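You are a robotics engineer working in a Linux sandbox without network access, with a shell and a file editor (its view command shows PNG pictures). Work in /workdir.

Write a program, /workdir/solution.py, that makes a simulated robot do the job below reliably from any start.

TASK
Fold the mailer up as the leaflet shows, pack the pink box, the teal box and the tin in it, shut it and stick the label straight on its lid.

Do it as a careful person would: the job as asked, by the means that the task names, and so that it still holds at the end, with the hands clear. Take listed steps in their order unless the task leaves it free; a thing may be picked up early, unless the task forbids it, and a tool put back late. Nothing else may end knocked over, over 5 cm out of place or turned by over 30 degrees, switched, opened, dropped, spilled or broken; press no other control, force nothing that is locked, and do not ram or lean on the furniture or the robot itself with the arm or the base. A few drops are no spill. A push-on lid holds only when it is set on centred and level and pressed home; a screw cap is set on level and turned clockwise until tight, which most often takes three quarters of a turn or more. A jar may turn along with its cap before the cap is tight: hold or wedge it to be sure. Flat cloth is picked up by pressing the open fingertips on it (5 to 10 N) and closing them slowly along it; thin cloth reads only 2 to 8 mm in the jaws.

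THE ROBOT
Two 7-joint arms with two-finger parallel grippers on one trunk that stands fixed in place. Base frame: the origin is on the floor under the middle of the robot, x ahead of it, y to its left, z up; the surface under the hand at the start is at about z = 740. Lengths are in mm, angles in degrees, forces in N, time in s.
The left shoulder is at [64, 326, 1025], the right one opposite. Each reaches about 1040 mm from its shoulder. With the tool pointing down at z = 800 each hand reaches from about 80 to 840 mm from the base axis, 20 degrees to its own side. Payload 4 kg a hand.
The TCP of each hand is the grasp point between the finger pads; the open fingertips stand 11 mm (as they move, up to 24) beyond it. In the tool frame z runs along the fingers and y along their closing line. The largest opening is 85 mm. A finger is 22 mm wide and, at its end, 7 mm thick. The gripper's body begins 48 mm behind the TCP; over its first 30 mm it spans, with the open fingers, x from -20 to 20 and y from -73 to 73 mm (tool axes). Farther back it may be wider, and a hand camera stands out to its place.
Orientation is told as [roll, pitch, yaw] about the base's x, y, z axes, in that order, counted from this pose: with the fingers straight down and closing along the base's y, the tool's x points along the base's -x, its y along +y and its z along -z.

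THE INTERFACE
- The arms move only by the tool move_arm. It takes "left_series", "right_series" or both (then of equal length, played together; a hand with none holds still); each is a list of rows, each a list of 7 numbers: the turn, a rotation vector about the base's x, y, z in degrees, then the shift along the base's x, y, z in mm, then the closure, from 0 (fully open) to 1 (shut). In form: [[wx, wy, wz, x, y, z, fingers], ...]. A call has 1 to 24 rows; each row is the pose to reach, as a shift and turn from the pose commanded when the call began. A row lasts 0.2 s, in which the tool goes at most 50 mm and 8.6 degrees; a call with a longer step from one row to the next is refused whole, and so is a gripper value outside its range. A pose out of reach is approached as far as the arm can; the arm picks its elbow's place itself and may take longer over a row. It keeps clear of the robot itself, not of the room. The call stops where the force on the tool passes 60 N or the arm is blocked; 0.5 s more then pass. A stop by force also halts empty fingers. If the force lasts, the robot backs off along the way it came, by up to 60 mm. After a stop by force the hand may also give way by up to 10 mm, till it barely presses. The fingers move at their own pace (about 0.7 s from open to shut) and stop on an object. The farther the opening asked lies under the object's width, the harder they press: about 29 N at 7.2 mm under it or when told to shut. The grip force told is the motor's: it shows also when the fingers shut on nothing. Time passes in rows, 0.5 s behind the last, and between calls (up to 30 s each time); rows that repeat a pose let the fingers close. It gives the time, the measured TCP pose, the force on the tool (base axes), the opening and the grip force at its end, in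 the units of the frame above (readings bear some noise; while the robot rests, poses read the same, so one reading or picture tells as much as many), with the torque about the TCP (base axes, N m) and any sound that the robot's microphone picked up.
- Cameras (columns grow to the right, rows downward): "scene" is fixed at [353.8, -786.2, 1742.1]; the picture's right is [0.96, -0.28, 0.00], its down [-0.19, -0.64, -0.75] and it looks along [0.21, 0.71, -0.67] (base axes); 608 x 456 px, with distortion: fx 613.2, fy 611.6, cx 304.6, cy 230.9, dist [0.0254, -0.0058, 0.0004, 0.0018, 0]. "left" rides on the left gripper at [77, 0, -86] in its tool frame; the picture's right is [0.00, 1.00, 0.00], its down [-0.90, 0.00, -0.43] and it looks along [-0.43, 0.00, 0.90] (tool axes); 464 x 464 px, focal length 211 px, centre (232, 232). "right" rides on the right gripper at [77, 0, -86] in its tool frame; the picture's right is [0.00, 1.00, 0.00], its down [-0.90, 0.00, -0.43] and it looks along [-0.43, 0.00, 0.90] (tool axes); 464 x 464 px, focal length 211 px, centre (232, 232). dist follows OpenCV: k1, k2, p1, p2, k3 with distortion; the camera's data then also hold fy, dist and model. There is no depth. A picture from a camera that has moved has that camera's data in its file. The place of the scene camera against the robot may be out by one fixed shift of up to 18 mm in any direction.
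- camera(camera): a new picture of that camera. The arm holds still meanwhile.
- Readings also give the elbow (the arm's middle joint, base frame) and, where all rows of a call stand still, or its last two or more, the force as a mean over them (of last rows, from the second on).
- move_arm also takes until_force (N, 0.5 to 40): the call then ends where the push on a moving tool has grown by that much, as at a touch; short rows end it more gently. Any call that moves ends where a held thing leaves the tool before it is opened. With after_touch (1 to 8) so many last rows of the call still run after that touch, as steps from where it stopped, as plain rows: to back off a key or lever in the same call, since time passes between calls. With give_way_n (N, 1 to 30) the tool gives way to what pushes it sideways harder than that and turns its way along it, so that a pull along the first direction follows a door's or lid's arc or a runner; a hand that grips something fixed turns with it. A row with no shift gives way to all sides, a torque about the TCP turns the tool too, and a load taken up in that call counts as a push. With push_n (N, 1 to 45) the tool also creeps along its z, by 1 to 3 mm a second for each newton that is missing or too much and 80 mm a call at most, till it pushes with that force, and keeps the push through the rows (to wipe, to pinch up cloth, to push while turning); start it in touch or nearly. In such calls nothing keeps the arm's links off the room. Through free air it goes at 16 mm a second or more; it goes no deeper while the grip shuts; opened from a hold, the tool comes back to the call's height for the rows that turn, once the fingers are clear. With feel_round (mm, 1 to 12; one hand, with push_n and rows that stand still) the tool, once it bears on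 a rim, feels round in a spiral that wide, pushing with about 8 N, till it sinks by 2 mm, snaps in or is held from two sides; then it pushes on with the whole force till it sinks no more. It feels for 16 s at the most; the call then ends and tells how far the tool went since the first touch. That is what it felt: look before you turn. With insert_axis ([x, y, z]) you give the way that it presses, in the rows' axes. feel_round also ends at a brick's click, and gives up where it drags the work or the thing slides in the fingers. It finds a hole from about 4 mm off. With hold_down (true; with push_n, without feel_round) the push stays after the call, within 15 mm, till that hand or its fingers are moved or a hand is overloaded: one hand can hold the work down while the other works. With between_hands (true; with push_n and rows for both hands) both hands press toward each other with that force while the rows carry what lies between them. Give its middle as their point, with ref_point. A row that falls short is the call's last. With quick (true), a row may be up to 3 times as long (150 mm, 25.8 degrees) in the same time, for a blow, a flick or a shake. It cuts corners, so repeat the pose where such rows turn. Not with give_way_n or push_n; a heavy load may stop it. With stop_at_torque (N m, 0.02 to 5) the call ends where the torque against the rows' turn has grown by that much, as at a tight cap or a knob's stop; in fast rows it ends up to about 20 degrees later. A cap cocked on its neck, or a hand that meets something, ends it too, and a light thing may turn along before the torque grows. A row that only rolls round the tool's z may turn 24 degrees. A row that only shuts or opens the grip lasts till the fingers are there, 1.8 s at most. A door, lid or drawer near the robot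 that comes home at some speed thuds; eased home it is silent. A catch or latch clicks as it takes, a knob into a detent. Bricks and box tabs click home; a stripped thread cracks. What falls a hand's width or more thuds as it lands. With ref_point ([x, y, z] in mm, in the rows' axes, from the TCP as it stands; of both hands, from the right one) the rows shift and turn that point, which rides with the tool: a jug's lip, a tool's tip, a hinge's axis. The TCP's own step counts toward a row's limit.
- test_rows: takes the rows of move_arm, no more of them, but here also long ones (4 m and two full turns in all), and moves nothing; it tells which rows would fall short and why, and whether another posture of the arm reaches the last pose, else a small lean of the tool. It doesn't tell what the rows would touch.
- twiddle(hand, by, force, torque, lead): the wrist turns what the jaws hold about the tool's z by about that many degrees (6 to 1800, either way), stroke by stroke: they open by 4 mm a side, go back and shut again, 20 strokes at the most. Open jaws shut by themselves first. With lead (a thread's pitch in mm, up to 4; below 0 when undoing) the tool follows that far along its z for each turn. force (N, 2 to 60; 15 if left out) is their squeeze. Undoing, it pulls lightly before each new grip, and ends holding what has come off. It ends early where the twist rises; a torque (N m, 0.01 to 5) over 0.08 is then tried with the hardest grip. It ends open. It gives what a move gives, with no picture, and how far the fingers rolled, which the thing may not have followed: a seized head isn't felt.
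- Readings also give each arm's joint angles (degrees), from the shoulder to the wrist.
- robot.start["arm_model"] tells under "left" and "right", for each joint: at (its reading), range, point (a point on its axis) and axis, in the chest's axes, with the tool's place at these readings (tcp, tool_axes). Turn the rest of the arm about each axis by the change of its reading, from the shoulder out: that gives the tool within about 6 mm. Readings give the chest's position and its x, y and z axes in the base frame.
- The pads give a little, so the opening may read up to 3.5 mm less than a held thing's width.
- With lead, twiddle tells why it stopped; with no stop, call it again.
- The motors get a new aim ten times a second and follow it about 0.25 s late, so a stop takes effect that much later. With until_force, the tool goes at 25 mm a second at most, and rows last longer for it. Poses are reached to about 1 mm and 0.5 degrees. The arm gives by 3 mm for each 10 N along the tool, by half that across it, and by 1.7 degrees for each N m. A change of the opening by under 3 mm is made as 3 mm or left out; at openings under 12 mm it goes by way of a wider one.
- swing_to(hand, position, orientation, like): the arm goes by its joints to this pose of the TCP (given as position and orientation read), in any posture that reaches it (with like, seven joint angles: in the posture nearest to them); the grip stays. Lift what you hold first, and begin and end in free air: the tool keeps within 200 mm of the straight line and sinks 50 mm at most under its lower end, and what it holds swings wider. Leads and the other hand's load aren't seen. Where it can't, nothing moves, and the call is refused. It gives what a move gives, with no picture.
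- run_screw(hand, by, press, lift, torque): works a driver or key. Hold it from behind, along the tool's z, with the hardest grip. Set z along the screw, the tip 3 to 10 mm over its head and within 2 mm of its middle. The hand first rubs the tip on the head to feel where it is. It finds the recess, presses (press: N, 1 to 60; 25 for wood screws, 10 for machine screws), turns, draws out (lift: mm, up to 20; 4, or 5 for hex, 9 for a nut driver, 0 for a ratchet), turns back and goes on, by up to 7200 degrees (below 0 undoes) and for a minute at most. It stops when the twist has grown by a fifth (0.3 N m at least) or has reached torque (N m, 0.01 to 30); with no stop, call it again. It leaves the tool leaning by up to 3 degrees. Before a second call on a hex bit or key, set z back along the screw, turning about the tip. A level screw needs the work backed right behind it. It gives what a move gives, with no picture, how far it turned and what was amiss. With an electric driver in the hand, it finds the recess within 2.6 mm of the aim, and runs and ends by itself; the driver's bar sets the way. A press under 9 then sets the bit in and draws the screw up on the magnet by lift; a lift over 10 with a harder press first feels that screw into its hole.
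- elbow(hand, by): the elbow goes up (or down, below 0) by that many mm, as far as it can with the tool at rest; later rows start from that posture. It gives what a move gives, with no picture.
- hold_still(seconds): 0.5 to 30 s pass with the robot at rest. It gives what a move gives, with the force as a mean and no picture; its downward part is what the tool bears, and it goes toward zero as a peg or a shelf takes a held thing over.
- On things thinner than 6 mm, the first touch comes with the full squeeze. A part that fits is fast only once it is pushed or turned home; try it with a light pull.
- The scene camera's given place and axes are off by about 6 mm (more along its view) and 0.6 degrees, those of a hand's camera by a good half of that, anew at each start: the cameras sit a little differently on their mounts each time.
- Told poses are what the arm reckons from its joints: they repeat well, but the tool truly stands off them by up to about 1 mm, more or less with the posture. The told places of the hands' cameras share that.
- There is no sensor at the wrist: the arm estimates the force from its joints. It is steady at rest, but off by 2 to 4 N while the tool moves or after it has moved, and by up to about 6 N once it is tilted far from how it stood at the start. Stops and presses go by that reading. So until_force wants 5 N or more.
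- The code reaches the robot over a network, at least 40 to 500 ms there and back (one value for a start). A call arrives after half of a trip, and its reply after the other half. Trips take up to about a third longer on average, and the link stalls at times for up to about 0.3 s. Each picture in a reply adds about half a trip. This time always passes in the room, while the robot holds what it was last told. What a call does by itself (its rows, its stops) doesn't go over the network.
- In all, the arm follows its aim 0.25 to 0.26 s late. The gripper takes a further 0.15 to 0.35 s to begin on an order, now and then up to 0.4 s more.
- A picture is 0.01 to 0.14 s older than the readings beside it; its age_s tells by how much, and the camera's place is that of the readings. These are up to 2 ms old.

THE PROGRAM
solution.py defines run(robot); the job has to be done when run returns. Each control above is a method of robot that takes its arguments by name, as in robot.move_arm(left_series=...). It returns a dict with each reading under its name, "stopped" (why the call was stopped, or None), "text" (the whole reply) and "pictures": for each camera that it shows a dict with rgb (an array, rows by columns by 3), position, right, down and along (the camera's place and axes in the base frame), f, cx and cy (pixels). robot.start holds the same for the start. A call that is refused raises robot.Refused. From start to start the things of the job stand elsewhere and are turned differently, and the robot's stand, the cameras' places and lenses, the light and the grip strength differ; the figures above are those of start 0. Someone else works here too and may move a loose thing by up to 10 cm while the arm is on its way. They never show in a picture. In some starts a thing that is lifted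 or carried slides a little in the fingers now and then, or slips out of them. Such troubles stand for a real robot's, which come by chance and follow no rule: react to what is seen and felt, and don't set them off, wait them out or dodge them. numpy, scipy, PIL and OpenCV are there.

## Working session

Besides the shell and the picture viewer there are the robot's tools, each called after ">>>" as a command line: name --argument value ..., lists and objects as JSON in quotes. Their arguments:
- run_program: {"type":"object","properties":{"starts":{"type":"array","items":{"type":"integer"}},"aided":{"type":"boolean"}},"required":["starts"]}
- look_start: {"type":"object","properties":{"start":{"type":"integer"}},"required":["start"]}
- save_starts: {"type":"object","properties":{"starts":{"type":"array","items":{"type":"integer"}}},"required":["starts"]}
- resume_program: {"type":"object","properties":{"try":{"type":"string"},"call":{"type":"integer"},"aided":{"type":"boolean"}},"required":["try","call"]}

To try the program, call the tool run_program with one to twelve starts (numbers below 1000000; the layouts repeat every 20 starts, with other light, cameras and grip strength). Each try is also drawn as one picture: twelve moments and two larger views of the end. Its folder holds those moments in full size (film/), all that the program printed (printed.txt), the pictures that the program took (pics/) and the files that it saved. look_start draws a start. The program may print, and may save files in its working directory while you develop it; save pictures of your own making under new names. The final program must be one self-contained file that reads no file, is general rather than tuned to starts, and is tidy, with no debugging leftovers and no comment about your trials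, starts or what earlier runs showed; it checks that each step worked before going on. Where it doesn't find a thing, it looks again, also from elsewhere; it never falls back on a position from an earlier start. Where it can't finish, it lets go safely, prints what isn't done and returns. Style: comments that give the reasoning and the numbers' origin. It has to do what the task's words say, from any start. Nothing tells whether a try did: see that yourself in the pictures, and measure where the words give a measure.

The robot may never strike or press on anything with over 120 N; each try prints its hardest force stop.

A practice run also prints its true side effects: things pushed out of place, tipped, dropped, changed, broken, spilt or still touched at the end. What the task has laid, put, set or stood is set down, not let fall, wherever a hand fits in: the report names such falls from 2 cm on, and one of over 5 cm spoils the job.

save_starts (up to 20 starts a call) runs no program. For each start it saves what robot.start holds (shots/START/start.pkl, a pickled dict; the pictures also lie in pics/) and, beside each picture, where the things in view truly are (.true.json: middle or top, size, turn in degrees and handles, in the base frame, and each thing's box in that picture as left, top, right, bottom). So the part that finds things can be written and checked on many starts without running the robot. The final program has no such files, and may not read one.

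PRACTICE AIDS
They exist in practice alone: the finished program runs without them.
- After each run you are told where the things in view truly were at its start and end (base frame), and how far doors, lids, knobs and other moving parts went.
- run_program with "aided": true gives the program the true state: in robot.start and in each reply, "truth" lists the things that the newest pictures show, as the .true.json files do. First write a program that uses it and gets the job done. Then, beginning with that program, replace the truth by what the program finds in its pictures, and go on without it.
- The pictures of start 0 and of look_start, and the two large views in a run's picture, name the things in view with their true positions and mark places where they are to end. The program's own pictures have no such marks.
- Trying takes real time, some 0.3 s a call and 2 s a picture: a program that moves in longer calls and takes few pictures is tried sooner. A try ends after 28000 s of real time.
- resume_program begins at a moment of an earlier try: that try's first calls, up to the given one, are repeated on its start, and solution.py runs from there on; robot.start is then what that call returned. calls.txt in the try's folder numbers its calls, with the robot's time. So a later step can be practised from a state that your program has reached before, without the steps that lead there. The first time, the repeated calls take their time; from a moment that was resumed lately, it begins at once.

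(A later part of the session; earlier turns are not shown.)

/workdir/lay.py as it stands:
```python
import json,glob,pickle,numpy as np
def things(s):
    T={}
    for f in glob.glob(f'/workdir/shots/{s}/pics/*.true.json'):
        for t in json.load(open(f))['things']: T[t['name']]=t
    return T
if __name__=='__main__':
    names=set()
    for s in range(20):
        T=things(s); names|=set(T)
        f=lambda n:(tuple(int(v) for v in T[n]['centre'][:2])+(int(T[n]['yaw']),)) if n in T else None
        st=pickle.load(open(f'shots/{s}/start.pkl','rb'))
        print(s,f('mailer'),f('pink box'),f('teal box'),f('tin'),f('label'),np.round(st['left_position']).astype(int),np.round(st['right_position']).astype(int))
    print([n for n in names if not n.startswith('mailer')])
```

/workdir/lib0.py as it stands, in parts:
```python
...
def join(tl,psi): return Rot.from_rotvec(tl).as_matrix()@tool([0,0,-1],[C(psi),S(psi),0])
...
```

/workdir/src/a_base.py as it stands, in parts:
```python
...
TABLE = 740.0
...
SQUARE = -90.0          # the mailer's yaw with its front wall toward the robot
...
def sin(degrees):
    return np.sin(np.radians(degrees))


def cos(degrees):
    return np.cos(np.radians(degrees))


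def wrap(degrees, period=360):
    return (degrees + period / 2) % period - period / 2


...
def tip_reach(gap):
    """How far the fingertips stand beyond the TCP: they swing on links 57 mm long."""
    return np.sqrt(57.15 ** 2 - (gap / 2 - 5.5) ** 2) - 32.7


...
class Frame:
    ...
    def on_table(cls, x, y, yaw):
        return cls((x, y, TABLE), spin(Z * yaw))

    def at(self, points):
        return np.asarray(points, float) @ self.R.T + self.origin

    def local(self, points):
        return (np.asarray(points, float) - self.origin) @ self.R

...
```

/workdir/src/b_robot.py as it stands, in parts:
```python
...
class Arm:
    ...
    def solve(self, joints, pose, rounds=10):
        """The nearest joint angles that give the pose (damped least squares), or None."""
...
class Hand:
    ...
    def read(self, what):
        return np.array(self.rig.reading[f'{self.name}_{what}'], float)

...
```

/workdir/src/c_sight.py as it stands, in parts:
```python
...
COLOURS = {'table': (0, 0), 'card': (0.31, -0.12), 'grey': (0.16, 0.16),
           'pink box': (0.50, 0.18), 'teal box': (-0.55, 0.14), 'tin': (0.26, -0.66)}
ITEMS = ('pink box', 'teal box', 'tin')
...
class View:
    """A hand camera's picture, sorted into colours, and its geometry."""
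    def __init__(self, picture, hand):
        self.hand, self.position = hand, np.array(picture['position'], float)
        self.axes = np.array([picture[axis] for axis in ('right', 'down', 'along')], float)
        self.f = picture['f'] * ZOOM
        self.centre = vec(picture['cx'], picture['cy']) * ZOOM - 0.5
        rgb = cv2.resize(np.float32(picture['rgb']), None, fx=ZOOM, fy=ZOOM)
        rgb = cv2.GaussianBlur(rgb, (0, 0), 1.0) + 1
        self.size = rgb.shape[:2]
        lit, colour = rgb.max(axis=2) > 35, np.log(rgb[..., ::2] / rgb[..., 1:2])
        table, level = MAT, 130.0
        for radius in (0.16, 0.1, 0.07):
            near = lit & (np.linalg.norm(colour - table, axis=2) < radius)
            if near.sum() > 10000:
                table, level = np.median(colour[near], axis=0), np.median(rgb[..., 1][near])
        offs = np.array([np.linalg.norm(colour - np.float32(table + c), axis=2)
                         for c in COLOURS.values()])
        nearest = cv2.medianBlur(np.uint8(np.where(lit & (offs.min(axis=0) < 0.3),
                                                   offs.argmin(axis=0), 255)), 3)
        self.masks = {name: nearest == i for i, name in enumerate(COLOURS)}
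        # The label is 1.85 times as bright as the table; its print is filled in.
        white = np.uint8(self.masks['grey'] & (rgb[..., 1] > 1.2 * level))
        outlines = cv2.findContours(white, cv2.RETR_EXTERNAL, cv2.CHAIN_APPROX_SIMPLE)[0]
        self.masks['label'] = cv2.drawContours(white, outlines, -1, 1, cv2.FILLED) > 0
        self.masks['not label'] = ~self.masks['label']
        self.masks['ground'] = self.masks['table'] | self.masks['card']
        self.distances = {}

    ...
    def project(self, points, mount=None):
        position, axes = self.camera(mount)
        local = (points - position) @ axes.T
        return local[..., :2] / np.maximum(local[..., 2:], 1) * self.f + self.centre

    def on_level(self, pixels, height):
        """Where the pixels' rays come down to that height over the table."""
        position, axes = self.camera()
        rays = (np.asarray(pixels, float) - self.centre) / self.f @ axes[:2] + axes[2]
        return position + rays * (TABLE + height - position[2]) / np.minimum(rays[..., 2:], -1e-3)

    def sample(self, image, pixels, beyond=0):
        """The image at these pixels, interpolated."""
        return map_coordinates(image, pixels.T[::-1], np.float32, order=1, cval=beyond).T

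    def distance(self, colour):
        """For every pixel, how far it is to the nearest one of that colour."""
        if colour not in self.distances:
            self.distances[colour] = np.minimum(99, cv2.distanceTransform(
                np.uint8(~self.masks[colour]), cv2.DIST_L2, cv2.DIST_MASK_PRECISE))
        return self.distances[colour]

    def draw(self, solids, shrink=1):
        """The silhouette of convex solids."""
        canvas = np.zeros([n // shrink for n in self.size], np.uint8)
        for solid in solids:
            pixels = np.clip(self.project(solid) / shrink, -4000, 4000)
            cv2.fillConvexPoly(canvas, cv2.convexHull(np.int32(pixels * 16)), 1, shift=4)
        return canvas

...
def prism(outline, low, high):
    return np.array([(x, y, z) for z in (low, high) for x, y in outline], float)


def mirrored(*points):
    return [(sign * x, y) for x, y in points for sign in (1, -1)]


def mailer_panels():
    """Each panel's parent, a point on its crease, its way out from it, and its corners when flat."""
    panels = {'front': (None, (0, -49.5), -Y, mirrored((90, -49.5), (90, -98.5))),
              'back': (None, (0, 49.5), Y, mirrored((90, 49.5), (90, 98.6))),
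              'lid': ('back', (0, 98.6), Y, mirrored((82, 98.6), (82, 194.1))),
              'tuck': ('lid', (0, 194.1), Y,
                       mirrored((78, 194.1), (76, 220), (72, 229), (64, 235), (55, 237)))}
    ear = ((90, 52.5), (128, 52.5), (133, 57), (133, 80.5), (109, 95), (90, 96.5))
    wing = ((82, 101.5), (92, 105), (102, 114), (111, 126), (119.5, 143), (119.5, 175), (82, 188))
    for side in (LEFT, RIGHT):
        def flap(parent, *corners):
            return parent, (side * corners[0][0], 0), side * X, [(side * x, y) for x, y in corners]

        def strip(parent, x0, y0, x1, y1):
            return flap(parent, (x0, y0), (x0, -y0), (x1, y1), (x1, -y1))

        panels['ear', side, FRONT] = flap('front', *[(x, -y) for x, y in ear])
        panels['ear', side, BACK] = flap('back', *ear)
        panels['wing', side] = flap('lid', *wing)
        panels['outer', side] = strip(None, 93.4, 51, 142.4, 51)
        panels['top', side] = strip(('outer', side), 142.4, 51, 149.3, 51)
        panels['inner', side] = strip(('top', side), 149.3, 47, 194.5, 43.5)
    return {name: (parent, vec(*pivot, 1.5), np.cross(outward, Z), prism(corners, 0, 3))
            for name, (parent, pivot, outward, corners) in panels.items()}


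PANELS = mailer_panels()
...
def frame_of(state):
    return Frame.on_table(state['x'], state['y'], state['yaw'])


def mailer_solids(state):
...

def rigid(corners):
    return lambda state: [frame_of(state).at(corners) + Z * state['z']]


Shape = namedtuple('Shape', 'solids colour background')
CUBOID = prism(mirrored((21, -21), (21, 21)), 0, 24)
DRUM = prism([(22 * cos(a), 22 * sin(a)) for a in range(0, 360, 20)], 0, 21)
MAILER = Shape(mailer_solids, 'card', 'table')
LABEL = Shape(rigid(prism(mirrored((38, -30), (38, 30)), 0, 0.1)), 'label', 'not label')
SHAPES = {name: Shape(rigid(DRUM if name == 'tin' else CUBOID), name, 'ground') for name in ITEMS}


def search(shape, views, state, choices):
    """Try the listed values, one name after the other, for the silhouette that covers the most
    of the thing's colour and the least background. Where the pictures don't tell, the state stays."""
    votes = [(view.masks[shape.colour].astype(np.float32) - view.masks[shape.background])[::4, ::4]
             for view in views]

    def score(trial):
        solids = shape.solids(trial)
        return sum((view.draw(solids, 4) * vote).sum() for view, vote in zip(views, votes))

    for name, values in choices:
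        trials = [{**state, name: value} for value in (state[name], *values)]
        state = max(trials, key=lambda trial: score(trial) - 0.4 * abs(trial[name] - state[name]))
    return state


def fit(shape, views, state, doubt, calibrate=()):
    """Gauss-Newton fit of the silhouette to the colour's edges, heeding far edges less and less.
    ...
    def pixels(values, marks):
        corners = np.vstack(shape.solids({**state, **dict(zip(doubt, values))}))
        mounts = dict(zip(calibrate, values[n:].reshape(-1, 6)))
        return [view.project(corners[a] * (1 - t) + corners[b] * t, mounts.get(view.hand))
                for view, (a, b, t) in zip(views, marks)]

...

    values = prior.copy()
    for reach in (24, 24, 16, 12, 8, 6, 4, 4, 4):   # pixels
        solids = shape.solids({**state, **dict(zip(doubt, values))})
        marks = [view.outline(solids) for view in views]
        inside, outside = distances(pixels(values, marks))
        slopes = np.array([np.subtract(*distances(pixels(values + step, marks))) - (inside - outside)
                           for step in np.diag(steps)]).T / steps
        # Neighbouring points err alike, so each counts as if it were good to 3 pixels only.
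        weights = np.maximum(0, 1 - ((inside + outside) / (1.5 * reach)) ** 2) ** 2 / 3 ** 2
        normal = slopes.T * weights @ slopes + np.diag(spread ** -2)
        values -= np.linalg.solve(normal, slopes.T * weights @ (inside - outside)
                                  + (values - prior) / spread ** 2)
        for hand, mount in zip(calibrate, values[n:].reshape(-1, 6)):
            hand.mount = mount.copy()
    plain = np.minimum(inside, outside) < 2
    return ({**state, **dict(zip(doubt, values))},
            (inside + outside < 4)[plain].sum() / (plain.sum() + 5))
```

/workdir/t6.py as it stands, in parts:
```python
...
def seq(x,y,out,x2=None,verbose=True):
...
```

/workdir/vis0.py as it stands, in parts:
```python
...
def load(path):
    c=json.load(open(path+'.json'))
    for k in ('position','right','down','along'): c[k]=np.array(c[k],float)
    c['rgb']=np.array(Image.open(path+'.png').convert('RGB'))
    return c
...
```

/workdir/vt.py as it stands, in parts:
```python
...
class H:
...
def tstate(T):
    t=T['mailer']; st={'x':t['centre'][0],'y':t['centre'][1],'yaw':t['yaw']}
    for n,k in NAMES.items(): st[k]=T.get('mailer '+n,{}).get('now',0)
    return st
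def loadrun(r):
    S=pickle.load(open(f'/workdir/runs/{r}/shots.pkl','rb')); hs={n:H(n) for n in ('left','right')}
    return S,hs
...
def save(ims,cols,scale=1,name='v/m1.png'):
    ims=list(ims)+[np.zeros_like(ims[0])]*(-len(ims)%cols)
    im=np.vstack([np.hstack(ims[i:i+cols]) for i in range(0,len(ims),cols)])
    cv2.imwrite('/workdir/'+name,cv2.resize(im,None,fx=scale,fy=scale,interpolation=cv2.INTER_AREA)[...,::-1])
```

View /workdir/v/m1.png

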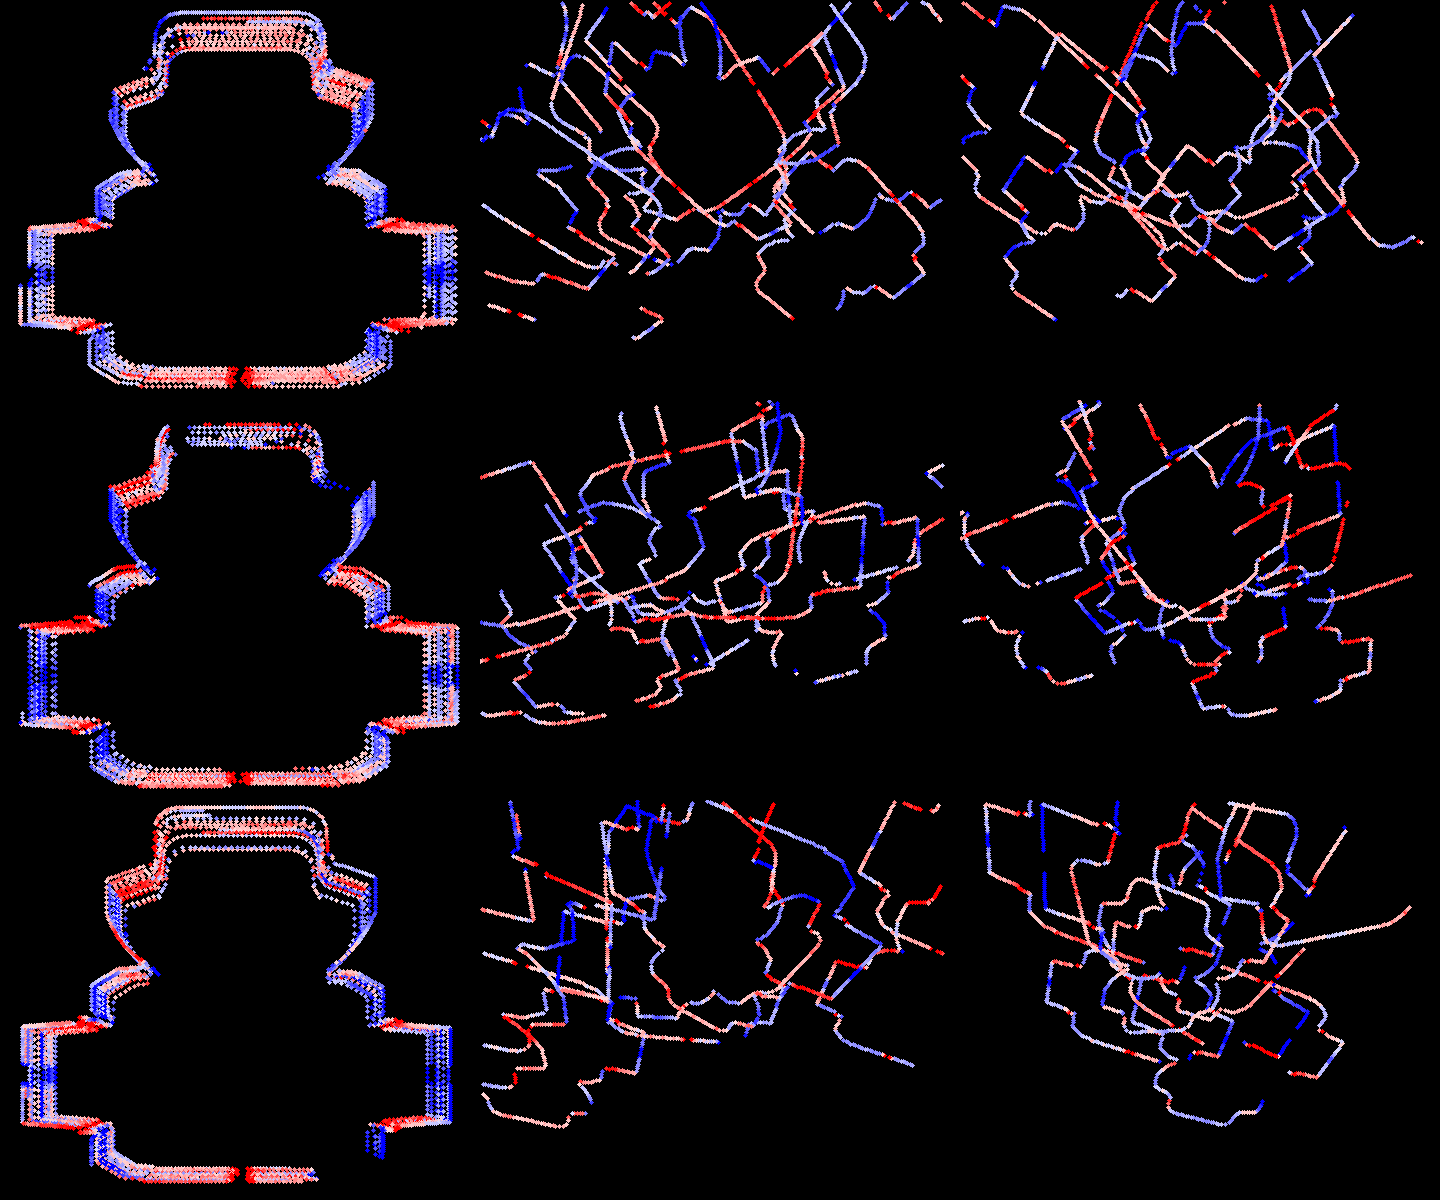

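```bash
cd /workdir; cat > t11.py <<'E'
from vt import *
import scipy.sparse as sp
# half outline as chains of corners; fit them
CH={'front':[(16,-98.5),(90,-98.5)],'ear':[(90,96.5),(109,95),(133,80.5),(133,57),(128,52.5)],'inner':[(152,47),(194.5,43.5),(194.5,12)],
    'outer':[(135,51),(147,51)],'wing':[(92,105),(102,114),(111,126),(119.5,143),(119.5,175),(85,187)],'tuck':[(78,197),(76,220),(72,229),(64,235),(55,237),(0,237)]}
segs=[];th0=[]
for n,c in CH.items():
    for i in range(len(c)-1):
        segs.append((n,i,np.array(c[i],float),np.array(c[i+1],float)))
D=[]
for r in ('052_start1','052_start6','052_start15'):
    S,hs=loadrun(r); S=[s for s in S if s['tag'] in ('start','station','far','calib','item','label')]
    V=[View(s['pic'],hs[s['cam']]) for s in S]; ts=tstate(S[11]['truth'])
    st,q=fit(MAILER,V,ts,dict(x=50,y=50,yaw=30),calibrate=list(hs.values())); D.append((V,hs,st,ts))
# params: per seg 2 normal offsets; per run 3 + 2*7; per view 3
ns=2*len(segs); idx=ns; RI=[];VI=[];x0=[np.zeros(ns)];sig=[np.full(ns,2.)]
for V,hs,st,ts in D:
    RI.append(idx); idx+=17; x0.append(np.r_[st['x'],st['y'],st['yaw'],hs['left'].mount,1,hs['right'].mount,1]); sig.append(np.r_[[99]*3,[3.5,3.5,3.5,.35,.35,.35,9]*2])
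    VI.append([idx+3*i for i in range(len(V))]); idx+=3*len(V); x0.append(np.zeros(3*len(V))); sig.append(np.full(3*len(V),0.5))
x=np.concatenate(x0); sig=np.concatenate(sig); mean=np.where(sig>50,x,0)
PT=[]
for k,(n,i,a,b) in enumerate(segs):
    L=np.linalg.norm(b-a); nr=np.array([b[1]-a[1],a[0]-b[0]])/L
    if nr@((a+b)/2-{'ear':(105,70),'inner':(160,0),'outer':(140,0),'wing':(90,150),'tuck':(0,200),'front':(0,0)}[n])<0: nr=-nr
    m=max(2,int(L/3))
    for t in (np.arange(m)+.5)/m:
        for sx in (1,-1):
            for sy in ((1,-1) if n in('ear','inner','outer') else (1,)): PT.append((k,t,*((a+t*(b-a))*[sx,sy]),*(nr*[sx,sy])))
PT=np.array(PT); K=PT[:,0].astype(int)
def res(x,ri,vi):
    V=D[ri][0]; v=V[vi]; o=RI[ri]; oc=o+3+7*(v.hand.name=='right'); F=Frame.on_table(*x[o:o+3])
    p=PT[:,2:4]+PT[:,4:6]*(x[2*K]*(1-PT[:,1])+x[2*K+1]*PT[:,1])[:,None]; cam=F.local(v.position)
    z=np.where(((cam[:2]-p)*PT[:,4:6]).sum(1)>0,0,3)
    uv=v.project(F.at(np.c_[p,z])+x[VI[ri][vi]:VI[ri][vi]+3],x[oc:oc+6]); a,b=v.sample(v.distance('card'),uv,99),v.sample(v.distance('table'),uv,99)
    return a-b+x[oc+6],a+b
for it in range(7):
    A=np.diag(sig**-2.); g=(x-mean)/sig**2; tot=[]
    for ri,(V,*_) in enumerate(D):
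        for vi,v in enumerate(V):
            r,s=res(x,ri,vi); w=np.maximum(0,1-(s/7)**2)**2/4; oc=RI[ri]+3+7*(v.hand.name=='right')
            if w.sum()<2: continue
            cols=list(range(ns))+list(range(RI[ri],RI[ri]+3))+list(range(oc,oc+7))+list(range(VI[ri][vi],VI[ri][vi]+3)); J=[]
            for c in cols:
                e=np.zeros(len(x)); e[c]=0.1; J.append((res(x+e,ri,vi)[0]-r)/0.1)
            J=np.array(J).T; A[np.ix_(cols,cols)]+=J.T*w@J; g[cols]+=J.T*w@r; tot.append(r[w>0.1])
    x-=np.linalg.solve(A,g); print(np.concatenate(tot).std().round(3),end=' ')
print()
for k,(n,i,a,b) in enumerate(segs):
    nr=PT[K==k][0,4:6]; print(n,(a+nr*x[2*k]).round(1),(b+nr*x[2*k+1]).round(1))
for ri,o in enumerate(RI): print((x[o:o+3]-[D[ri][3][k] for k in('x','y','yaw')]).round(1),x[o+3:o+10].round(2),x[o+10:o+17].round(2),np.array([x[i:i+3] for i in VI[ri]]).std(0).round(2))
E
python3 t11.py
```

```text
1.666 1.103 0.86 0.712 0.626 0.592 0.567 
front [ 16.  -97.6] [ 90.  -97.4]
ear [90. 96.] [108.9  94.1]
ear [108.8  94.7] [133.2  80.8]
ear [134.2  80.5] [134.3  57. ]
ear [133.6  56.3] [130.2  50.1]
inner [151.9  45.7] [194.5  43. ]
inner [194.8  43.5] [195.3  12. ]
outer [135.   51.5] [147.   45.8]
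wing [ 92.3 104.7] [102.7 113.2]
wing [102.7 113.5] [111.8 125.4]
wing [111.9 125.6] [121.1 142.2]
wing [121.1 143. ] [120.3 175. ]
wing [119.  173.7] [ 84.6 186. ]
tuck [ 76.7 196.9] [ 75.9 220. ]
tuck [ 75.9 220. ] [ 71.4 228.7]
tuck [ 71.6 228.5] [ 63.6 234.5]
tuck [ 63.8 234.2] [ 54.8 236.1]
tuck [ 55. 236.] [  0.  236.1]
[ 0.4  0.1 -0.2] [ 2.1   1.49  2.59  0.1  -0.13  0.19  1.61] [ 3.23 -1.04 -2.96 -0.25  0.2   0.37  1.75] [0.58 0.3  0.24]
[0.  0.2 0.1] [ 0.29 -2.76  2.19 -0.01  0.12  0.01  1.73] [-0.4  -3.14  5.24  0.07  0.21  0.05  2.  ] [0.59 0.43 0.46]
[-0.6 -0.  -0.5] [-3.93 -3.14  7.01  0.1  -0.14 -0.26  1.64] [ 4.22 -0.35 -8.26  0.32  0.41  0.2   2.02] [0.55 0.58 0.41]
```

```bash
cd /workdir; python3 - <<'E'
s=open('src/c_sight.py').read()
s=s.replace("(90, -98.5)","(90, -97.5)").replace("mirrored((78, 194.1), (76, 220), (72, 229), (64, 235), (55, 237))","mirrored((77, 194.1), (76, 220), (71.5, 228.6), (63.7, 234.4), (55, 236))")
s=s.replace("((90, 52.5), (128, 52.5), (133, 57), (133, 80.5), (109, 95), (90, 96.5))","((90, 52), (130, 52), (134, 56), (134, 80.5), (109, 94.4), (90, 96))")
s=s.replace("((82, 101.5), (92, 105), (102, 114), (111, 126), (119.5, 143), (119.5, 175), (82, 188))","((82, 101.5), (92, 104.7), (102.7, 113.3), (112, 125.5), (121, 142.5), (120.5, 173.3),\n            (82, 187))")
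s=s.replace("142.4, 51, 149.3, 51)","142.4, 47, 149.3, 46)").replace("149.3, 47, 194.5, 43.5","149.3, 46, 195, 43")
open('src/c_sight.py','w').write(s)
E
cat > t12.py <<'E'
from vt import *
from lay import things
rows=[]
def stats(pic,T,tag):
    v=View(pic,H('x')); rgb=cv2.resize(np.float32(pic['rgb']),None,fx=2,fy=2)+1; col=np.log(rgb[...,::2]/rgb[...,1:2]); m=v.masks['table']&(rgb[...,1]>60)
    tab=np.median(col[m],0); lev=np.median(rgb[...,1][m]); out=f'{tag} lev {lev:.0f} '
    for n,z in (('tin',21),('teal box',24),('mailer',3)):
        if n not in T: continue
        c=np.r_[T[n]['centre'][:2],740+z]; P=np.array([c+[r*np.cos(a),r*np.sin(a),0] for a in range(7) for r in ((6,11,15) if z>3 else (15,30,45))]); uv=v.project(P).astype(int)
        if uv.min()<0 or uv[:,0].max()>926 or uv[:,1].max()>510: continue
        cc=col[uv[:,1],uv[:,0]]-tab; g=rgb[uv[:,1],uv[:,0],1]/lev
        out+=f"{n[:3]} {np.median(cc[:,0]):.2f} {np.median(cc[:,1]):.2f}..{np.percentile(cc[:,1],90):.2f} g{np.median(g):.2f}..{g.max():.2f} | "
    fl=v.masks['teal box']; out+=f"floor {np.percentile(rgb[...,1][fl],[50,90]).round()/lev}" if fl.sum()>20000 and tag[-1]=='0' else ''
    print(out)
for s in range(0,20,2): stats(pickle.load(open(f'shots/{s}/start.pkl','rb'))['pictures']['left'],things(s),str(s))
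for r in ('052_start1','052_start6','052_start15'):
    S,hs=loadrun(r)
    for i,s in enumerate(S):
        if s['tag'] in ('far','item') and s['cam']=='left': stats(s['pic'],s['truth'],r[9:]+s['tag'])
E
python3 t12.py
```

```text
0 lev 112 floor [0.39351593 0.48295137]
2 lev 107 tin 0.26 -0.66..-0.54 g1.53..1.65 | mai 0.31 -0.12..-0.10 g1.32..1.34 | 
4 lev 99 tin 0.27 -0.66..-0.58 g1.64..1.71 | 
6 lev 103 tin 0.27 -0.61..-0.57 g1.79..1.83 | 
8 lev 111 tin 0.27 -0.63..-0.47 g1.63..1.72 | mai 0.33 -0.12..-0.10 g1.13..1.29 | 
10 lev 120 floor [0.42345615 0.48988064]
12 lev 116 tin 0.27 -0.67..-0.62 g1.62..1.69 | mai 0.32 -0.12..-0.11 g1.20..1.26 | 
14 lev 142 
16 lev 100 tin 0.27 -0.69..-0.59 g1.65..1.74 | mai 0.32 -0.12..-0.11 g1.29..1.34 | 
18 lev 128 
1far lev 114 tin 0.26 -0.65..-0.61 g1.59..1.62 | mai 0.33 -0.14..-0.12 g0.80..0.91 | 
1item lev 118 
1item lev 116 tea -0.69 0.16..0.17 g1.21..1.24 | 
1item lev 109 tin 0.26 -0.67..-0.63 g1.43..1.56 | 
6far lev 107 tin 0.27 -0.59..-0.51 g1.69..1.73 | tea -0.62 0.15..0.16 g1.40..1.43 | mai 0.32 -0.12..-0.12 g1.14..1.20 | 
6item lev 108 
6item lev 103 tea -0.74 0.16..0.16 g1.35..1.39 | 
6item lev 112 tin 0.26 -0.65..-0.61 g1.61..1.67 | 
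15far lev 117 tin 0.24 -0.34..-0.24 g1.74..1.80 | tea -0.62 0.15..0.15 g1.40..1.42 | mai 0.31 -0.11..-0.10 g1.25..1.31 | 
15item lev 109 tin 0.27 -0.61..-0.52 g1.58..1.63 | 
15item lev 105 tin 0.26 -0.52..-0.43 g1.57..1.64 | 
15item lev 108 tin 0.26 -0.65..-0.56 g1.40..1.50 | 
```

```bash
cd /workdir; cat > t13.py <<'E'
import t6, numpy as np, cv2
from t6 import *
def hand_pts(p,R,gap):
    tr=tip_reach(gap); P=[]
    for back,hy,hx in ((0,gap/2+7,11),(38,gap/2+12,11),(51,31+gap/2,19),(93,68,19)):
        P+=[(sx*hx,sy*hy,tr-back) for sx in(-1,1) for sy in (-1,1)]
    for back in (100,150,200,260,330): P+=[(48*np.cos(a),48*np.sin(a),tr-back) for a in np.arange(8)*np.pi/4]
    P+=[(x,y,tr-b) for x in (66,98) for y in (-22,22) for b in (109,141)]
    return np.array(P)@R.T+p
if __name__=='__main__':
    f=seq(540,30,50); box=Frame.on_table(540,30,-90); E={}
    for tag,h,p,R,gap,q,m in f.log: E.setdefault(tag,[]).append(box.local(hand_pts(p,R,gap)))
    for tag,P in E.items():
        P=np.vstack(P)
        def ext(Q): 
            return '-' if not len(Q) else f"x {Q[:,0].min():.0f}..{Q[:,0].max():.0f} y {Q[:,1].min():.0f}..{Q[:,1].max():.0f}"
        T=P[P[:,2]<275]; k=(T[:,1]-0.35*T[:,2]).argmax() if len(T) else None
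        Rr=P[(P[:,2]<85)&(P[:,0]>130)]
        print(tag,'| low',ext(P[P[:,2]<32]),'| mid right',ext(Rr),'| tall',T[k].round() if k is not None else '')
E
python3 t13.py; cat > t14.py <<'E'
from vt import *
for r in ('052_start1','052_start6','052_start15'):
    S,hs=loadrun(r)
    for s in S[:6:2]:
        v=View(s['pic'],H('x')); rgb=cv2.GaussianBlur(cv2.resize(np.float32(s['pic']['rgb']),None,fx=2,fy=2)+1,(0,0),3); col=np.log(rgb[...,::2]/rgb[...,1:2]); m=v.masks['table']&(rgb[...,1]>60)
        tab=np.median(col[m],0); c=np.array(S[-1]['truth']['clear hood']['centre']); uv=v.project(c+np.array([(x,y,0) for x in (-50,-30,30,50) for y in (-60,-30,30,60)])).astype(int); uv=uv[(uv.min(1)>0)&(uv[:,0]<927)&(uv[:,1]<520)]
        d=np.linalg.norm(col[m]-tab,axis=1)
        if len(uv): print(r,np.percentile(col[uv[:,1],uv[:,0]]-tab,[10,50,90],axis=0).round(2).tolist(),np.percentile(d,[50,80,90]).round(3))
E
python3 t14.py
```

```text
540 30 50 t 401 calls 125 low {'bend-1': 13, 'tuck': 12}
   swing bend1 l [-33, 27, -54, 92, -6, 61, -13] [8, 11, 1, 91, -7, 78, -6]
   swing tuck r [19, 14, 15, 104, -48, 56, -69] [-16, 16, -29, 100, -36, 62, -86]
 | low - | mid right - | tall [-153.  -33.  221.]
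bend1 | low x -264..61 y -48..129 | mid right - | tall [-141.  227.  139.]
crease1 | low x -181..-23 y -12..46 | mid right - | tall [121. 278. 222.]
bend-1 | low x -264..61 y -129..48 | mid right - | tall [-186.   48.   23.]
crease-1 | low x -82..56 y -39..29 | mid right - | tall [-42.  29.  -8.]
take-1 | low x 24..46 y -72..-28 | mid right - | tall [ 73.  18. 103.]
ears-1 | low x -182..-62 y -111..111 | mid right - | tall [-186.  148.   90.]
scoop-1 | low x -262..46 y -56..-13 | mid right - | tall [ 73.  40. 107.]
roll-1 | low x -259..46 y -70..11 | mid right - | tall [-259.   11.   21.]
take1 | low x -46..-24 y -72..-27 | mid right - | tall [-73.  19. 103.]
ears1 | low x 62..182 y -111..111 | mid right x 130..266 y -198..134 | tall [186. 148.  90.]
scoop1 | low x -46..262 y -56..-13 | mid right x 130..298 y -66..2 | tall [-73.  40. 107.]
roll1 | low x -46..259 y -70..11 | mid right x 131..302 y -25..16 | tall [259.  11.  21.]
wings | low - | mid right - | tall [-171.  119.  171.]
wings2 | low - | mid right - | tall [137. 116. 169.]
side | low - | mid right - | tall [-161.   60.  114.]
tuck | low - | mid right x 144..253 y -233..-111 | tall [ 89. 120. 225.]
shut | low - | mid right - | tall [ 58. 104. 221.]
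052_start1 [[0.02, 0.09], [0.02, 0.1], [0.02, 0.1]] [0.011 0.027 0.093]
052_start1 [[0.0, 0.09], [0.02, 0.1], [0.03, 0.1]] [0.01  0.028 0.093]
052_start6 [[0.01, 0.08], [0.01, 0.08], [0.01, 0.09]] [0.014 0.054 0.089]
052_start6 [[0.0, 0.08], [0.01, 0.08], [0.01, 0.08]] [0.014 0.081 0.088]
052_start6 [[0.01, 0.08], [0.02, 0.09], [0.03, 0.09]] [0.012 0.025 0.085]
052_start15 [[0.01, 0.08], [0.01, 0.09], [0.02, 0.09]] [0.014 0.036 0.088]
052_start15 [[-0.0, 0.08], [0.0, 0.08], [0.01, 0.08]] [0.016 0.08  0.089]
052_start15 [[0.01, 0.08], [0.02, 0.09], [0.03, 0.1]] [0.012 0.024 0.082]
```

```bash
cd /workdir; python3 - <<'E'
s=open('src/c_sight.py').read()
a=s.index("        self.masks = {name: nearest == i"); b=s.index("        self.distances = {}")
s=s[:a]+'''        masks = self.masks = {name: nearest == i for i, name in enumerate(COLOURS)}
        # Against the table's brightness the floor has under 0.5, card 1.3, the tin 1.6, the label 1.85.
        light, colour = rgb[..., 1] / level, colour - np.float32(table)
        masks['around'] = masks['table'] | masks['teal box']    # the blue floor is in here too
        masks['teal box'] &= light > 0.55
        glare = masks['card'] & (light > 1.45) & (colour[..., 1] < -0.21)
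        masks['tin'] |= glare
        masks['card'] &= ~glare
        masks['ground'] = masks['table'] | masks['card']
        # Glass tints the table by 0.09.
        tint = np.linalg.norm(cv2.GaussianBlur(colour, (0, 0), 2), axis=2)
        masks['bare'] = (tint < 0.06) & (light > 0.4)
        white = np.uint8(masks['grey'] & (light > 1.2))
        outlines = cv2.findContours(white, cv2.RETR_EXTERNAL, cv2.CHAIN_APPROX_SIMPLE)[0]
        masks['label'] = cv2.drawContours(white, outlines, -1, 1, cv2.FILLED) > 0   # print and all
        masks['not label'] = ~masks['label']
        masks['feeder'] = masks['grey'] & (light < 1)
'''+s[b:]
a=s.index("def rigid(corners)"); b=s.index("def search(")
s=s[:a]+'''def rigid(corners):
    return lambda state: [frame_of(state).at(corners) + Z * state['z']]


# `halo` is how far blur spreads the colour past the true edge, in pixels.
Shape = namedtuple('Shape', 'solids colour background halo')
CUBOID = prism(mirrored((21, -21), (21, 21)), 0, 24)
DRUM = prism([(22 * cos(a), 22 * sin(a)) for a in range(0, 360, 20)], 0, 21)
SHEET = prism(mirrored((38, -30), (38, 30)), 0, 0.1)
MAILER = Shape(mailer_solids, 'card', 'around', 1.7)
LABEL = Shape(rigid(SHEET), 'label', 'not label', 0)
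SHAPES = {name: Shape(rigid(DRUM if name == 'tin' else CUBOID), name, 'ground', 0) for name in ITEMS}
POSE_DOUBT = {'x': 20, 'y': 20, 'yaw': 10}


'''+s[b:]
s=s.replace("slopes.T * weights @ (inside - outside)\n","slopes.T * weights @ (inside - outside + shape.halo)\n")
s+='''

def sightings(shape, views, z):
    """States in which a rigid thing, `z` over the table, may be: the likeliest first."""
    found = []
    for view in views:
        _, _, stats, middles = cv2.connectedComponentsWithStats(np.uint8(view.masks[shape.colour]))
        height = shape.solids({'x': 0, 'y': 0, 'yaw': 0, 'z': z})[0][:, 2].mean() - TABLE
        for area, middle in zip(stats[1:, cv2.CC_STAT_AREA], middles[1:]):
            x, y, _ = view.on_level(middle, height)
            if area < 150 or not Map.covers(x, y):
                continue
            state = {'x': x, 'y': y, 'yaw': SQUARE, 'z': z}
            if not 0.5 < area / max(1, view.draw(shape.solids(state)).sum()) < 1.7:
                continue
            if not any(np.hypot(x - other['x'], y - other['y']) < 15 for other, _ in found):
                state = search(shape, views, state, [('yaw', SQUARE + np.arange(-80, 90, 10))], 0)
                found.append(fit(shape, views, state, POSE_DOUBT))
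    return [state for state, quality in sorted(found, key=lambda f: -f[1]) if quality > 0.45]


class Map:
    """The table from above, in cells of 5 mm: its front edge, and how far it is to any obstacle."""
    XS, YS = np.arange(150, 1100, 5.0), np.arange(-650, 650, 5.0)
    CELLS = np.stack(np.meshgrid(XS, YS, [TABLE], indexing='ij'), axis=-1).reshape(-1, 3)

    @classmethod
    def covers(cls, x, y):
        return cls.XS[0] < x < cls.XS[-1] and cls.YS[0] < y < cls.YS[-1]

    @classmethod
    def seen(cls, views, colour):
        """In how many views each cell has that colour."""
        return sum(view.sample(np.uint8(view.masks[colour]), view.project(cls.CELLS))
                   for view in views).reshape(len(cls.XS), -1)

    @classmethod
    def index(cls, points):
        return (np.asarray(points)[..., :2] - (cls.XS[0], cls.YS[0])) / 5

    @classmethod
    def paint(cls, solids, margin=0):
        canvas = np.zeros((len(cls.XS), len(cls.YS)), np.uint8)
        for solid in solids:
            cv2.fillConvexPoly(canvas, cv2.convexHull(np.int32(cls.index(solid)[:, ::-1] * 16)), 1, shift=4)
        return cv2.distanceTransform(1 - canvas, cv2.DIST_L2, 5) * 5 <= margin

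    @classmethod
    def blank(cls, views):
        """Roughly where the flat blank lies: its shape is tried everywhere, at every 5 degrees."""
        votes = np.float32(np.sign(cls.seen(views, 'card') - cls.seen(views, 'table')))
        best = (-np.inf, None)
        for yaw in range(0, 360, 5):
            state = {'x': cls.XS[55], 'y': cls.YS[55], 'yaw': yaw, **dict.fromkeys(PANELS, 0.0)}
            scores = cv2.filter2D(votes, -1, np.float32(cls.paint(mailer_solids(state))[:111, :111]),
                                  borderType=cv2.BORDER_CONSTANT)
            i, j = np.unravel_index(scores.argmax(), scores.shape)
            best = max(best, (scores[i, j], {**state, 'x': cls.XS[i], 'y': cls.YS[j]}), key=lambda b: b[0])
        return best[1]

    def __init__(self, views, movable):
        """Free is what any view shows bare, and what the `movable` solids stand on or hide."""
        bare = cv2.morphologyEx(np.uint8(self.seen(views, 'bare') > 0.5), cv2.MORPH_OPEN, np.ones((3, 3)))
        _, parts, stats, _ = cv2.connectedComponentsWithStats(bare)
        top = parts == 1 + stats[1:, cv2.CC_STAT_AREA].argmax()
        fronts = top.argmax(axis=0)[top.sum(axis=0) > 20]
        self.edge = self.XS[int(np.percentile(fronts, 25))] - 12    # less the metal trim
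        free = top | self.paint(movable, 22) | (self.XS < self.edge + 25)[:, None]
        free = np.uint8(cv2.morphologyEx(np.uint8(free), cv2.MORPH_CLOSE, np.ones((3, 3))))
        self.field = 5 * (cv2.distanceTransform(free, cv2.DIST_L2, 5)
                          - cv2.distanceTransform(1 - free, cv2.DIST_L2, 5))

    def clearance(self, points):
        return map_coordinates(self.field, np.moveaxis(self.index(points), -1, 0), order=1, mode='nearest')
'''
s=s.replace("def search(shape, views, state, choices):","def search(shape, views, state, choices, loyalty=0.4):").replace("- 0.4 * abs(trial","- loyalty * abs(trial")
open('src/c_sight.py','w').write(s)
E
cat > t9.py <<'E'
from vt import *
ims=[]
def d3(a,b,per=360): return f"{a['x']-b['x']:5.1f}{a['y']-b['y']:5.1f}{wrap(a['yaw']-b['yaw'],per):5.1f}"
def tp(t): return dict(x=t['centre'][0],y=t['centre'][1],yaw=t['yaw'])
for r in sys.argv[1:]:
    S,hs=loadrun(r); V=[View(s['pic'],hs[s['cam']]) for s in S]
    first=[v for v,s in zip(V,S) if s['tag'] in ('start','station','far')]
    cal=first+[v for v,s in zip(V,S) if s['tag']=='calib']
    T=S[11]['truth']; ts=tstate(T); t=time.time(); s0=Map.blank(first); t1=time.time()
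    st,q=fit(MAILER,cal,s0,POSE_DOUBT,calibrate=list(hs.values()))
    print(r,'coarse',d3(s0,ts),round(t1-t,1),'fit',d3(st,ts),round(q,2),[h.mount.round(1) for h in hs.values()])
    print('  single',' |'.join(d3(fit(MAILER,[v],tstate(s['truth']),POSE_DOUBT)[0],tstate(s['truth'])) for v,s in zip(V,S) if s['tag'] in('calib','drag')))
    mov=mailer_solids(st)
    for n in ITEMS+('label',):
        sh=SHAPES.get(n,LABEL); t=time.time(); f=sightings(sh,cal,75.5 if n=='label' else 0); o=f'  {n} {time.time()-t:.1f}s '+' |'.join(d3(a,tp(T[n]),90) for a in f)+' close:'
        for v,s in zip(V,S):
            if s['tag']==('label' if n=='label' else 'item'): o+=' |'.join(d3(a,tp(T[n]),90) for a in sightings(sh,[v],75.5 if n=='label' else 0))+';'
        print(o)
        if n!='label' and f: mov+=sh.solids(f[0])
    m=Map(cal,mov); print('  edge',m.edge)
    im=np.clip(128+m.field*2,0,255).astype(np.uint8); im=np.dstack([im]*3); im[m.field<0,0]=200; im[Map.paint(mov),1]//=2
    ims.append(cv2.resize(im[::-1,::-1],None,fx=2,fy=2,interpolation=0))
save(ims,3)
E
python3 t9.py 052_start1 052_start6 052_start15
```

```text
052_start1 coarse   0.0  1.0  1.0 0.5 fit   0.3  0.1 -0.1 0.95 [array([ 1.6,  1.3,  2.3,  0.1, -0.2,  0.2]), array([ 2. , -1.4, -3.2, -0.2,  0. ,  0.4])]
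  single  -0.2 -0.1 -0.1 |  1.2  0.4 -0.0 | -0.3  0.1 -0.3 |  0.6  0.0 -0.1 | -0.3  0.2 -0.1 |  0.5 -0.2 -0.1 |  1.8  0.8  0.3 |  1.7  1.1 -0.3 |  2.8  1.2 -0.3 |  2.5  1.0  0.6
  pink box 0.5s   0.4 -1.0 -0.0 close:  0.6 -1.8 -0.2;  0.6 -1.4 -0.0;;
  teal box 0.4s   0.5  0.0 -0.4 close:; -0.3 -0.5 -0.7;;
  tin 0.4s   1.7 -0.0 34.5 close:  1.5 -0.9 39.3;  4.1 -0.5-27.3;  1.9 -1.4 26.1;
  label 2.5s   1.8  0.7 -0.3 |  1.8  0.7 -0.4 close:  1.5  0.3 -0.2;
  edge 303.0
052_start6 coarse   2.0 -2.0 -2.0 0.4 fit   0.0  0.6  0.2 0.88 [array([-0.1, -2.3,  2. , -0.1,  0.1,  0.1]), array([-0.4, -3.1,  5.5,  0. ,  0.2,  0.1])]
  single  -0.4  0.5  0.2 |  1.3  0.6  0.1 | -0.7  0.5  0.2 |  0.4  0.3  0.1 | -0.9  0.6  0.1 |  0.7  0.3  0.2
  pink box 0.4s   0.2  0.1 -1.1 close:  0.0 -0.4 -0.5; -0.3 -0.7 -0.5;;
  teal box 0.2s   0.2  0.3  1.0 close:  0.3  0.5  1.9;  0.1 -0.4 -1.0; -0.1  0.3  0.5;
  tin 0.2s   0.3 -0.6-26.5 close: -1.5 -1.5-42.4;;  1.8 -0.5 44.0;
  label 1.5s   0.8  2.1 -0.1 close: -0.3  1.2  0.4;
  edge 453.0
052_start15 coarse   1.0  0.0 -2.0 0.4 fit  -0.9 -0.4 -0.3 0.89 [array([-3.5, -1.4,  7.1, -0. , -0.2, -0.1]), array([ 3. ,  0.7, -7.2,  0.2,  0.2,  0.3])]
  single  -1.0  1.1 -0.5 | -0.6 -1.3 -0.2 | -0.9  0.6 -0.5 | -0.7 -0.6 -0.3 | -1.1  0.8 -0.3 | -0.4 -0.9 -0.4 | -1.4  0.0  0.3 | -0.3  0.4  0.0 | -0.4  0.7 -0.5 | -1.0  0.1  0.2
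  pink box 0.3s  -0.3  0.8  0.5 close:  1.9 -0.2  0.1;  1.9 -0.6 -0.0;  2.4 -0.6  0.1;
  teal box 0.2s  -0.7  0.9 -0.9 close:  3.4  1.1  1.1;  2.6  0.4 -1.3;  2.9  1.0  0.6;
  tin 0.3s  -0.7  2.3  0.3 close:  0.2 -0.5-25.9;  0.5  0.2 -4.9;  1.6  0.4-25.8;
  label 2.1s  -1.0  0.8  0.3 close: -0.9  0.6 -0.4;
  edge 448.0
```

View /workdir/v/m1.png

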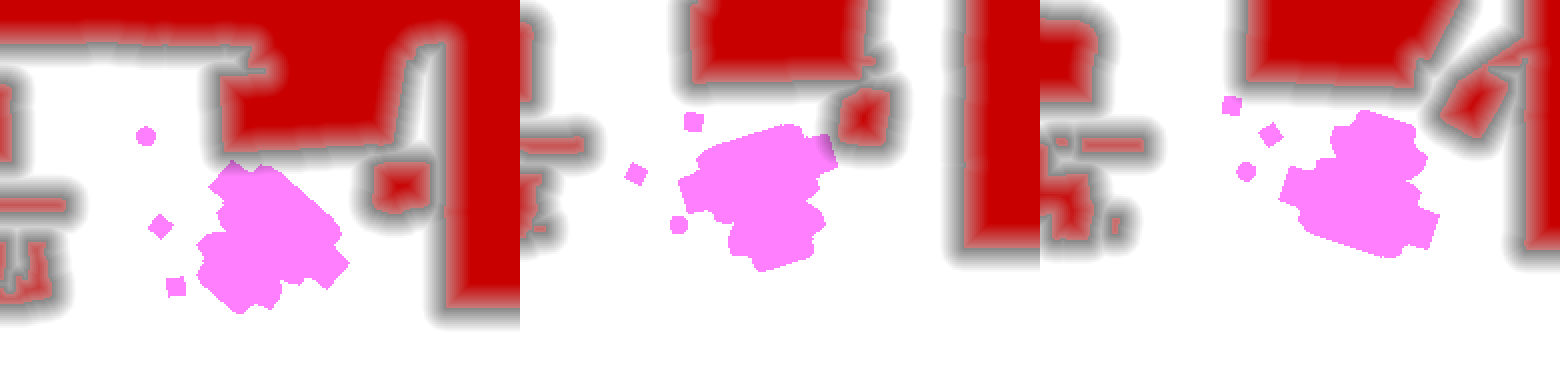

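```bash
cd /workdir; python3 - <<'E'
s=open('src/c_sight.py').read()
s=s.replace("""        bare = cv2.morphologyEx(np.uint8(self.seen(views, 'bare') > 0.5), cv2.MORPH_OPEN, np.ones((3, 3)))
""","""        bare = self.seen(views, 'bare') > np.maximum(0.5, 0.5 * self.seen(views, 'table'))
        bare = cv2.morphologyEx(np.uint8(bare), cv2.MORPH_OPEN, np.ones((3, 3)))
""")
s=s.replace("so each counts as if it were good to 3 pixels only.","so each counts as if it were good to 6 pixels only.").replace("** 2) ** 2 / 3 ** 2","** 2) ** 2 / 6 ** 2")
open('src/c_sight.py','w').write(s)
s=open('t9.py').read()
s=s.replace("if s['tag']=='calib']","if s['tag'] in ('calib','label')]+[v for v,s in zip(V,S) if s['tag']=='item'][:1]")
open('t9.py','w').write(s)
E
python3 t9.py 052_start1 052_start6 052_start15
```

```text
052_start1 coarse   0.0  1.0  1.0 0.3 fit   0.3  0.1 -0.1 0.95 [array([ 1.7,  1.2,  2. ,  0.1, -0.2,  0.2]), array([ 2.2, -1.2, -3.2, -0.2,  0.1,  0.4])]
  single  -0.2 -0.0 -0.1 |  1.2  0.3 -0.0 | -0.4  0.2 -0.3 |  0.5 -0.0 -0.2 | -0.4  0.2 -0.1 |  0.5 -0.1 -0.1 |  1.9  0.9  0.3 |  1.8  1.1 -0.3 |  2.8  1.1 -0.3 |  2.5  0.9  0.6
  pink box 0.5s   0.4 -1.3 -0.2 close:  0.5 -1.7 -0.2;  0.7 -1.3 -0.1;;
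  teal box 0.4s   0.4  0.1 -0.4 close:; -0.4 -0.5 -1.0;;
  tin 0.5s   1.9 -0.0 36.4 close:  2.0 -1.0 36.6;  3.9 -0.4 34.7;  1.7 -1.4 33.7;
  label 2.7s   1.7  0.6 -0.3 |  1.7  0.6 -0.4 close:  1.5  0.4 -0.2;
  edge 303.0
052_start6 coarse   2.0 -2.0 -2.0 0.3 fit  -0.1  0.5  0.2 0.87 [array([-0.1, -2.4,  2.2, -0.1,  0.1,  0. ]), array([ 0.1, -2.5,  5.5, -0. ,  0.3,  0.1])]
  single  -0.4  0.4  0.2 |  1.2  0.4  0.0 | -0.6  0.4  0.2 |  0.2  0.4  0.0 | -0.9  0.6  0.1 |  0.8  0.4  0.1
  pink box 0.4s   0.1 -0.3 -1.0 close: -0.0 -0.4 -0.7; -0.2 -0.8 -0.5;;
  teal box 0.4s   0.2  0.3  0.9 close:  0.0  0.8  2.3; -0.0 -0.4 -1.0; -0.4  0.2 -0.1;
  tin 0.4s  -0.5 -0.7-27.2 close: -1.5 -1.3-41.4;;  1.8 -0.4 43.8;
  label 1.8s   0.5  1.7  0.2 close:  0.2  1.3  0.4;
  edge 453.0
052_start15 coarse   1.0  0.0 -2.0 0.3 fit  -0.7 -0.4 -0.4 0.85 [array([-3.3, -3. ,  6.3,  0.2, -0.1, -0.2]), array([ 3. ,  0.7, -7.3,  0.1,  0.2,  0.3])]
  single  -0.6  1.2 -0.6 | -0.6 -1.3 -0.3 | -0.7  1.1 -0.5 | -0.8 -0.7 -0.3 | -1.5  1.0 -0.2 | -0.5 -0.8 -0.4 | -1.5  0.1  0.3 | -0.3  0.6 -0.0 | -0.4  0.7 -0.5 | -0.9  0.0  0.2
  pink box 0.4s   0.4  0.5  0.7 close:  0.8 -0.1  0.0;  0.8 -0.5 -0.2;  1.6 -0.6 -0.0;
  teal box 0.3s  -0.1  0.9 -0.3 close:  2.7  1.5  0.1;  1.9  0.5 -0.7;  2.6  1.2  1.0;
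  tin 0.3s  -0.4  1.5 -3.3 close: -0.9 -0.4-26.3; -0.6  0.5 -3.1;  0.4  0.6-26.2;
  label 2.7s  -1.0  0.6 -0.0 close: -0.9  0.6 -0.5;
  edge 448.0
```

View /workdir/v/m1.png

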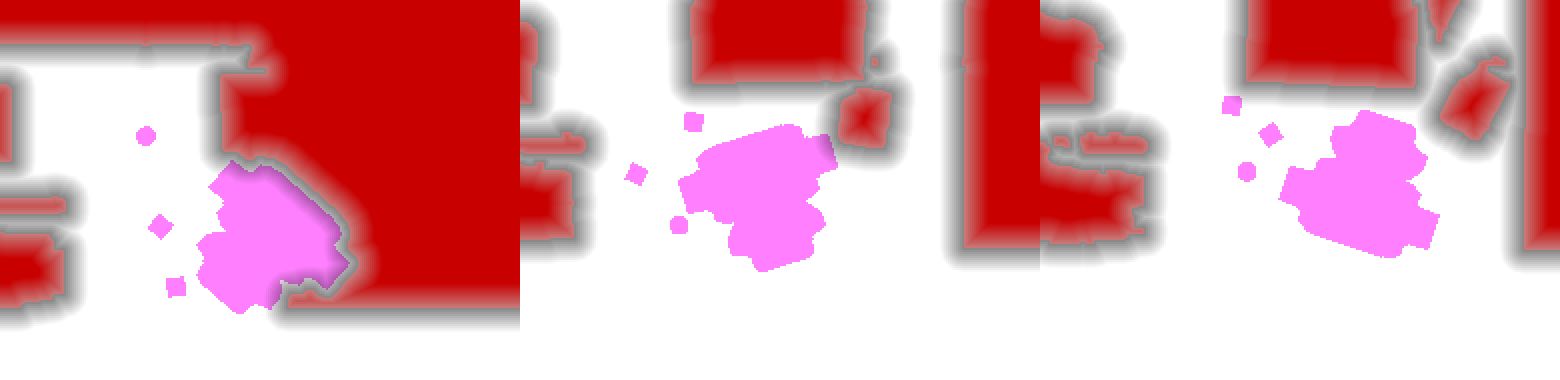

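```bash
cd /workdir; cat > t15.py <<'E'
from t13 import *
f=seq(540,30,50); box=Frame.on_table(540,30,-90); P=[];tags=[]
for tag,h,p,R,gap,q,m in f.log:
    a=box.local(hand_pts(p,R,gap)); P.append(a); tags+=[tag]*len(a)
P=np.vstack(P); tags=np.array(tags)
for sg,zm in ((1,82),(-1,62),(-1,30)):
    print(sg,zm)
    for a,b in ((130,160),(160,190),(190,220),(220,250),(250,280),(280,310),(310,400),(400,600)):
        k=(P[:,2]<zm)&(sg*P[:,0]>=a)&(sg*P[:,0]<b)
        if k.any(): print('  ',a,b,P[k,1].min().round(),tags[k][P[k,1].argmin()],P[k,1].max().round(),tags[k][P[k,1].argmax()])
E
python3 t15.py | tail -26
```

```text
540 30 50 t 401 calls 125 low {'bend-1': 13, 'tuck': 12}
   swing bend1 l [-33, 27, -54, 92, -6, 61, -13] [8, 11, 1, 91, -7, 78, -6]
   swing tuck r [19, 14, 15, 104, -48, 56, -69] [-16, 16, -29, 100, -36, 62, -86]
1 82
   130 160 -180.0 tuck 119.0 ears1
   160 190 -164.0 tuck 119.0 ears1
   190 220 -233.0 tuck 134.0 ears1
   220 250 -217.0 tuck 119.0 ears1
   250 280 -190.0 tuck 119.0 ears1
   280 310 -51.0 scoop1 16.0 roll1
-1 62
   130 160 -111.0 ears-1 111.0 ears-1
   160 190 -137.0 bend-1 137.0 bend1
   190 220 -138.0 bend-1 138.0 bend1
   220 250 -132.0 bend-1 132.0 bend1
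   250 280 -133.0 bend-1 133.0 bend1
   280 310 -102.0 bend-1 102.0 bend1
   310 400 -103.0 bend-1 103.0 bend1
-1 30
   130 160 -81.0 bend-1 81.0 bend1
   160 190 -97.0 bend-1 97.0 bend1
   190 220 -127.0 bend-1 127.0 bend1
   220 250 -129.0 bend-1 129.0 bend1
   250 280 -51.0 scoop-1 34.0 bend1
```

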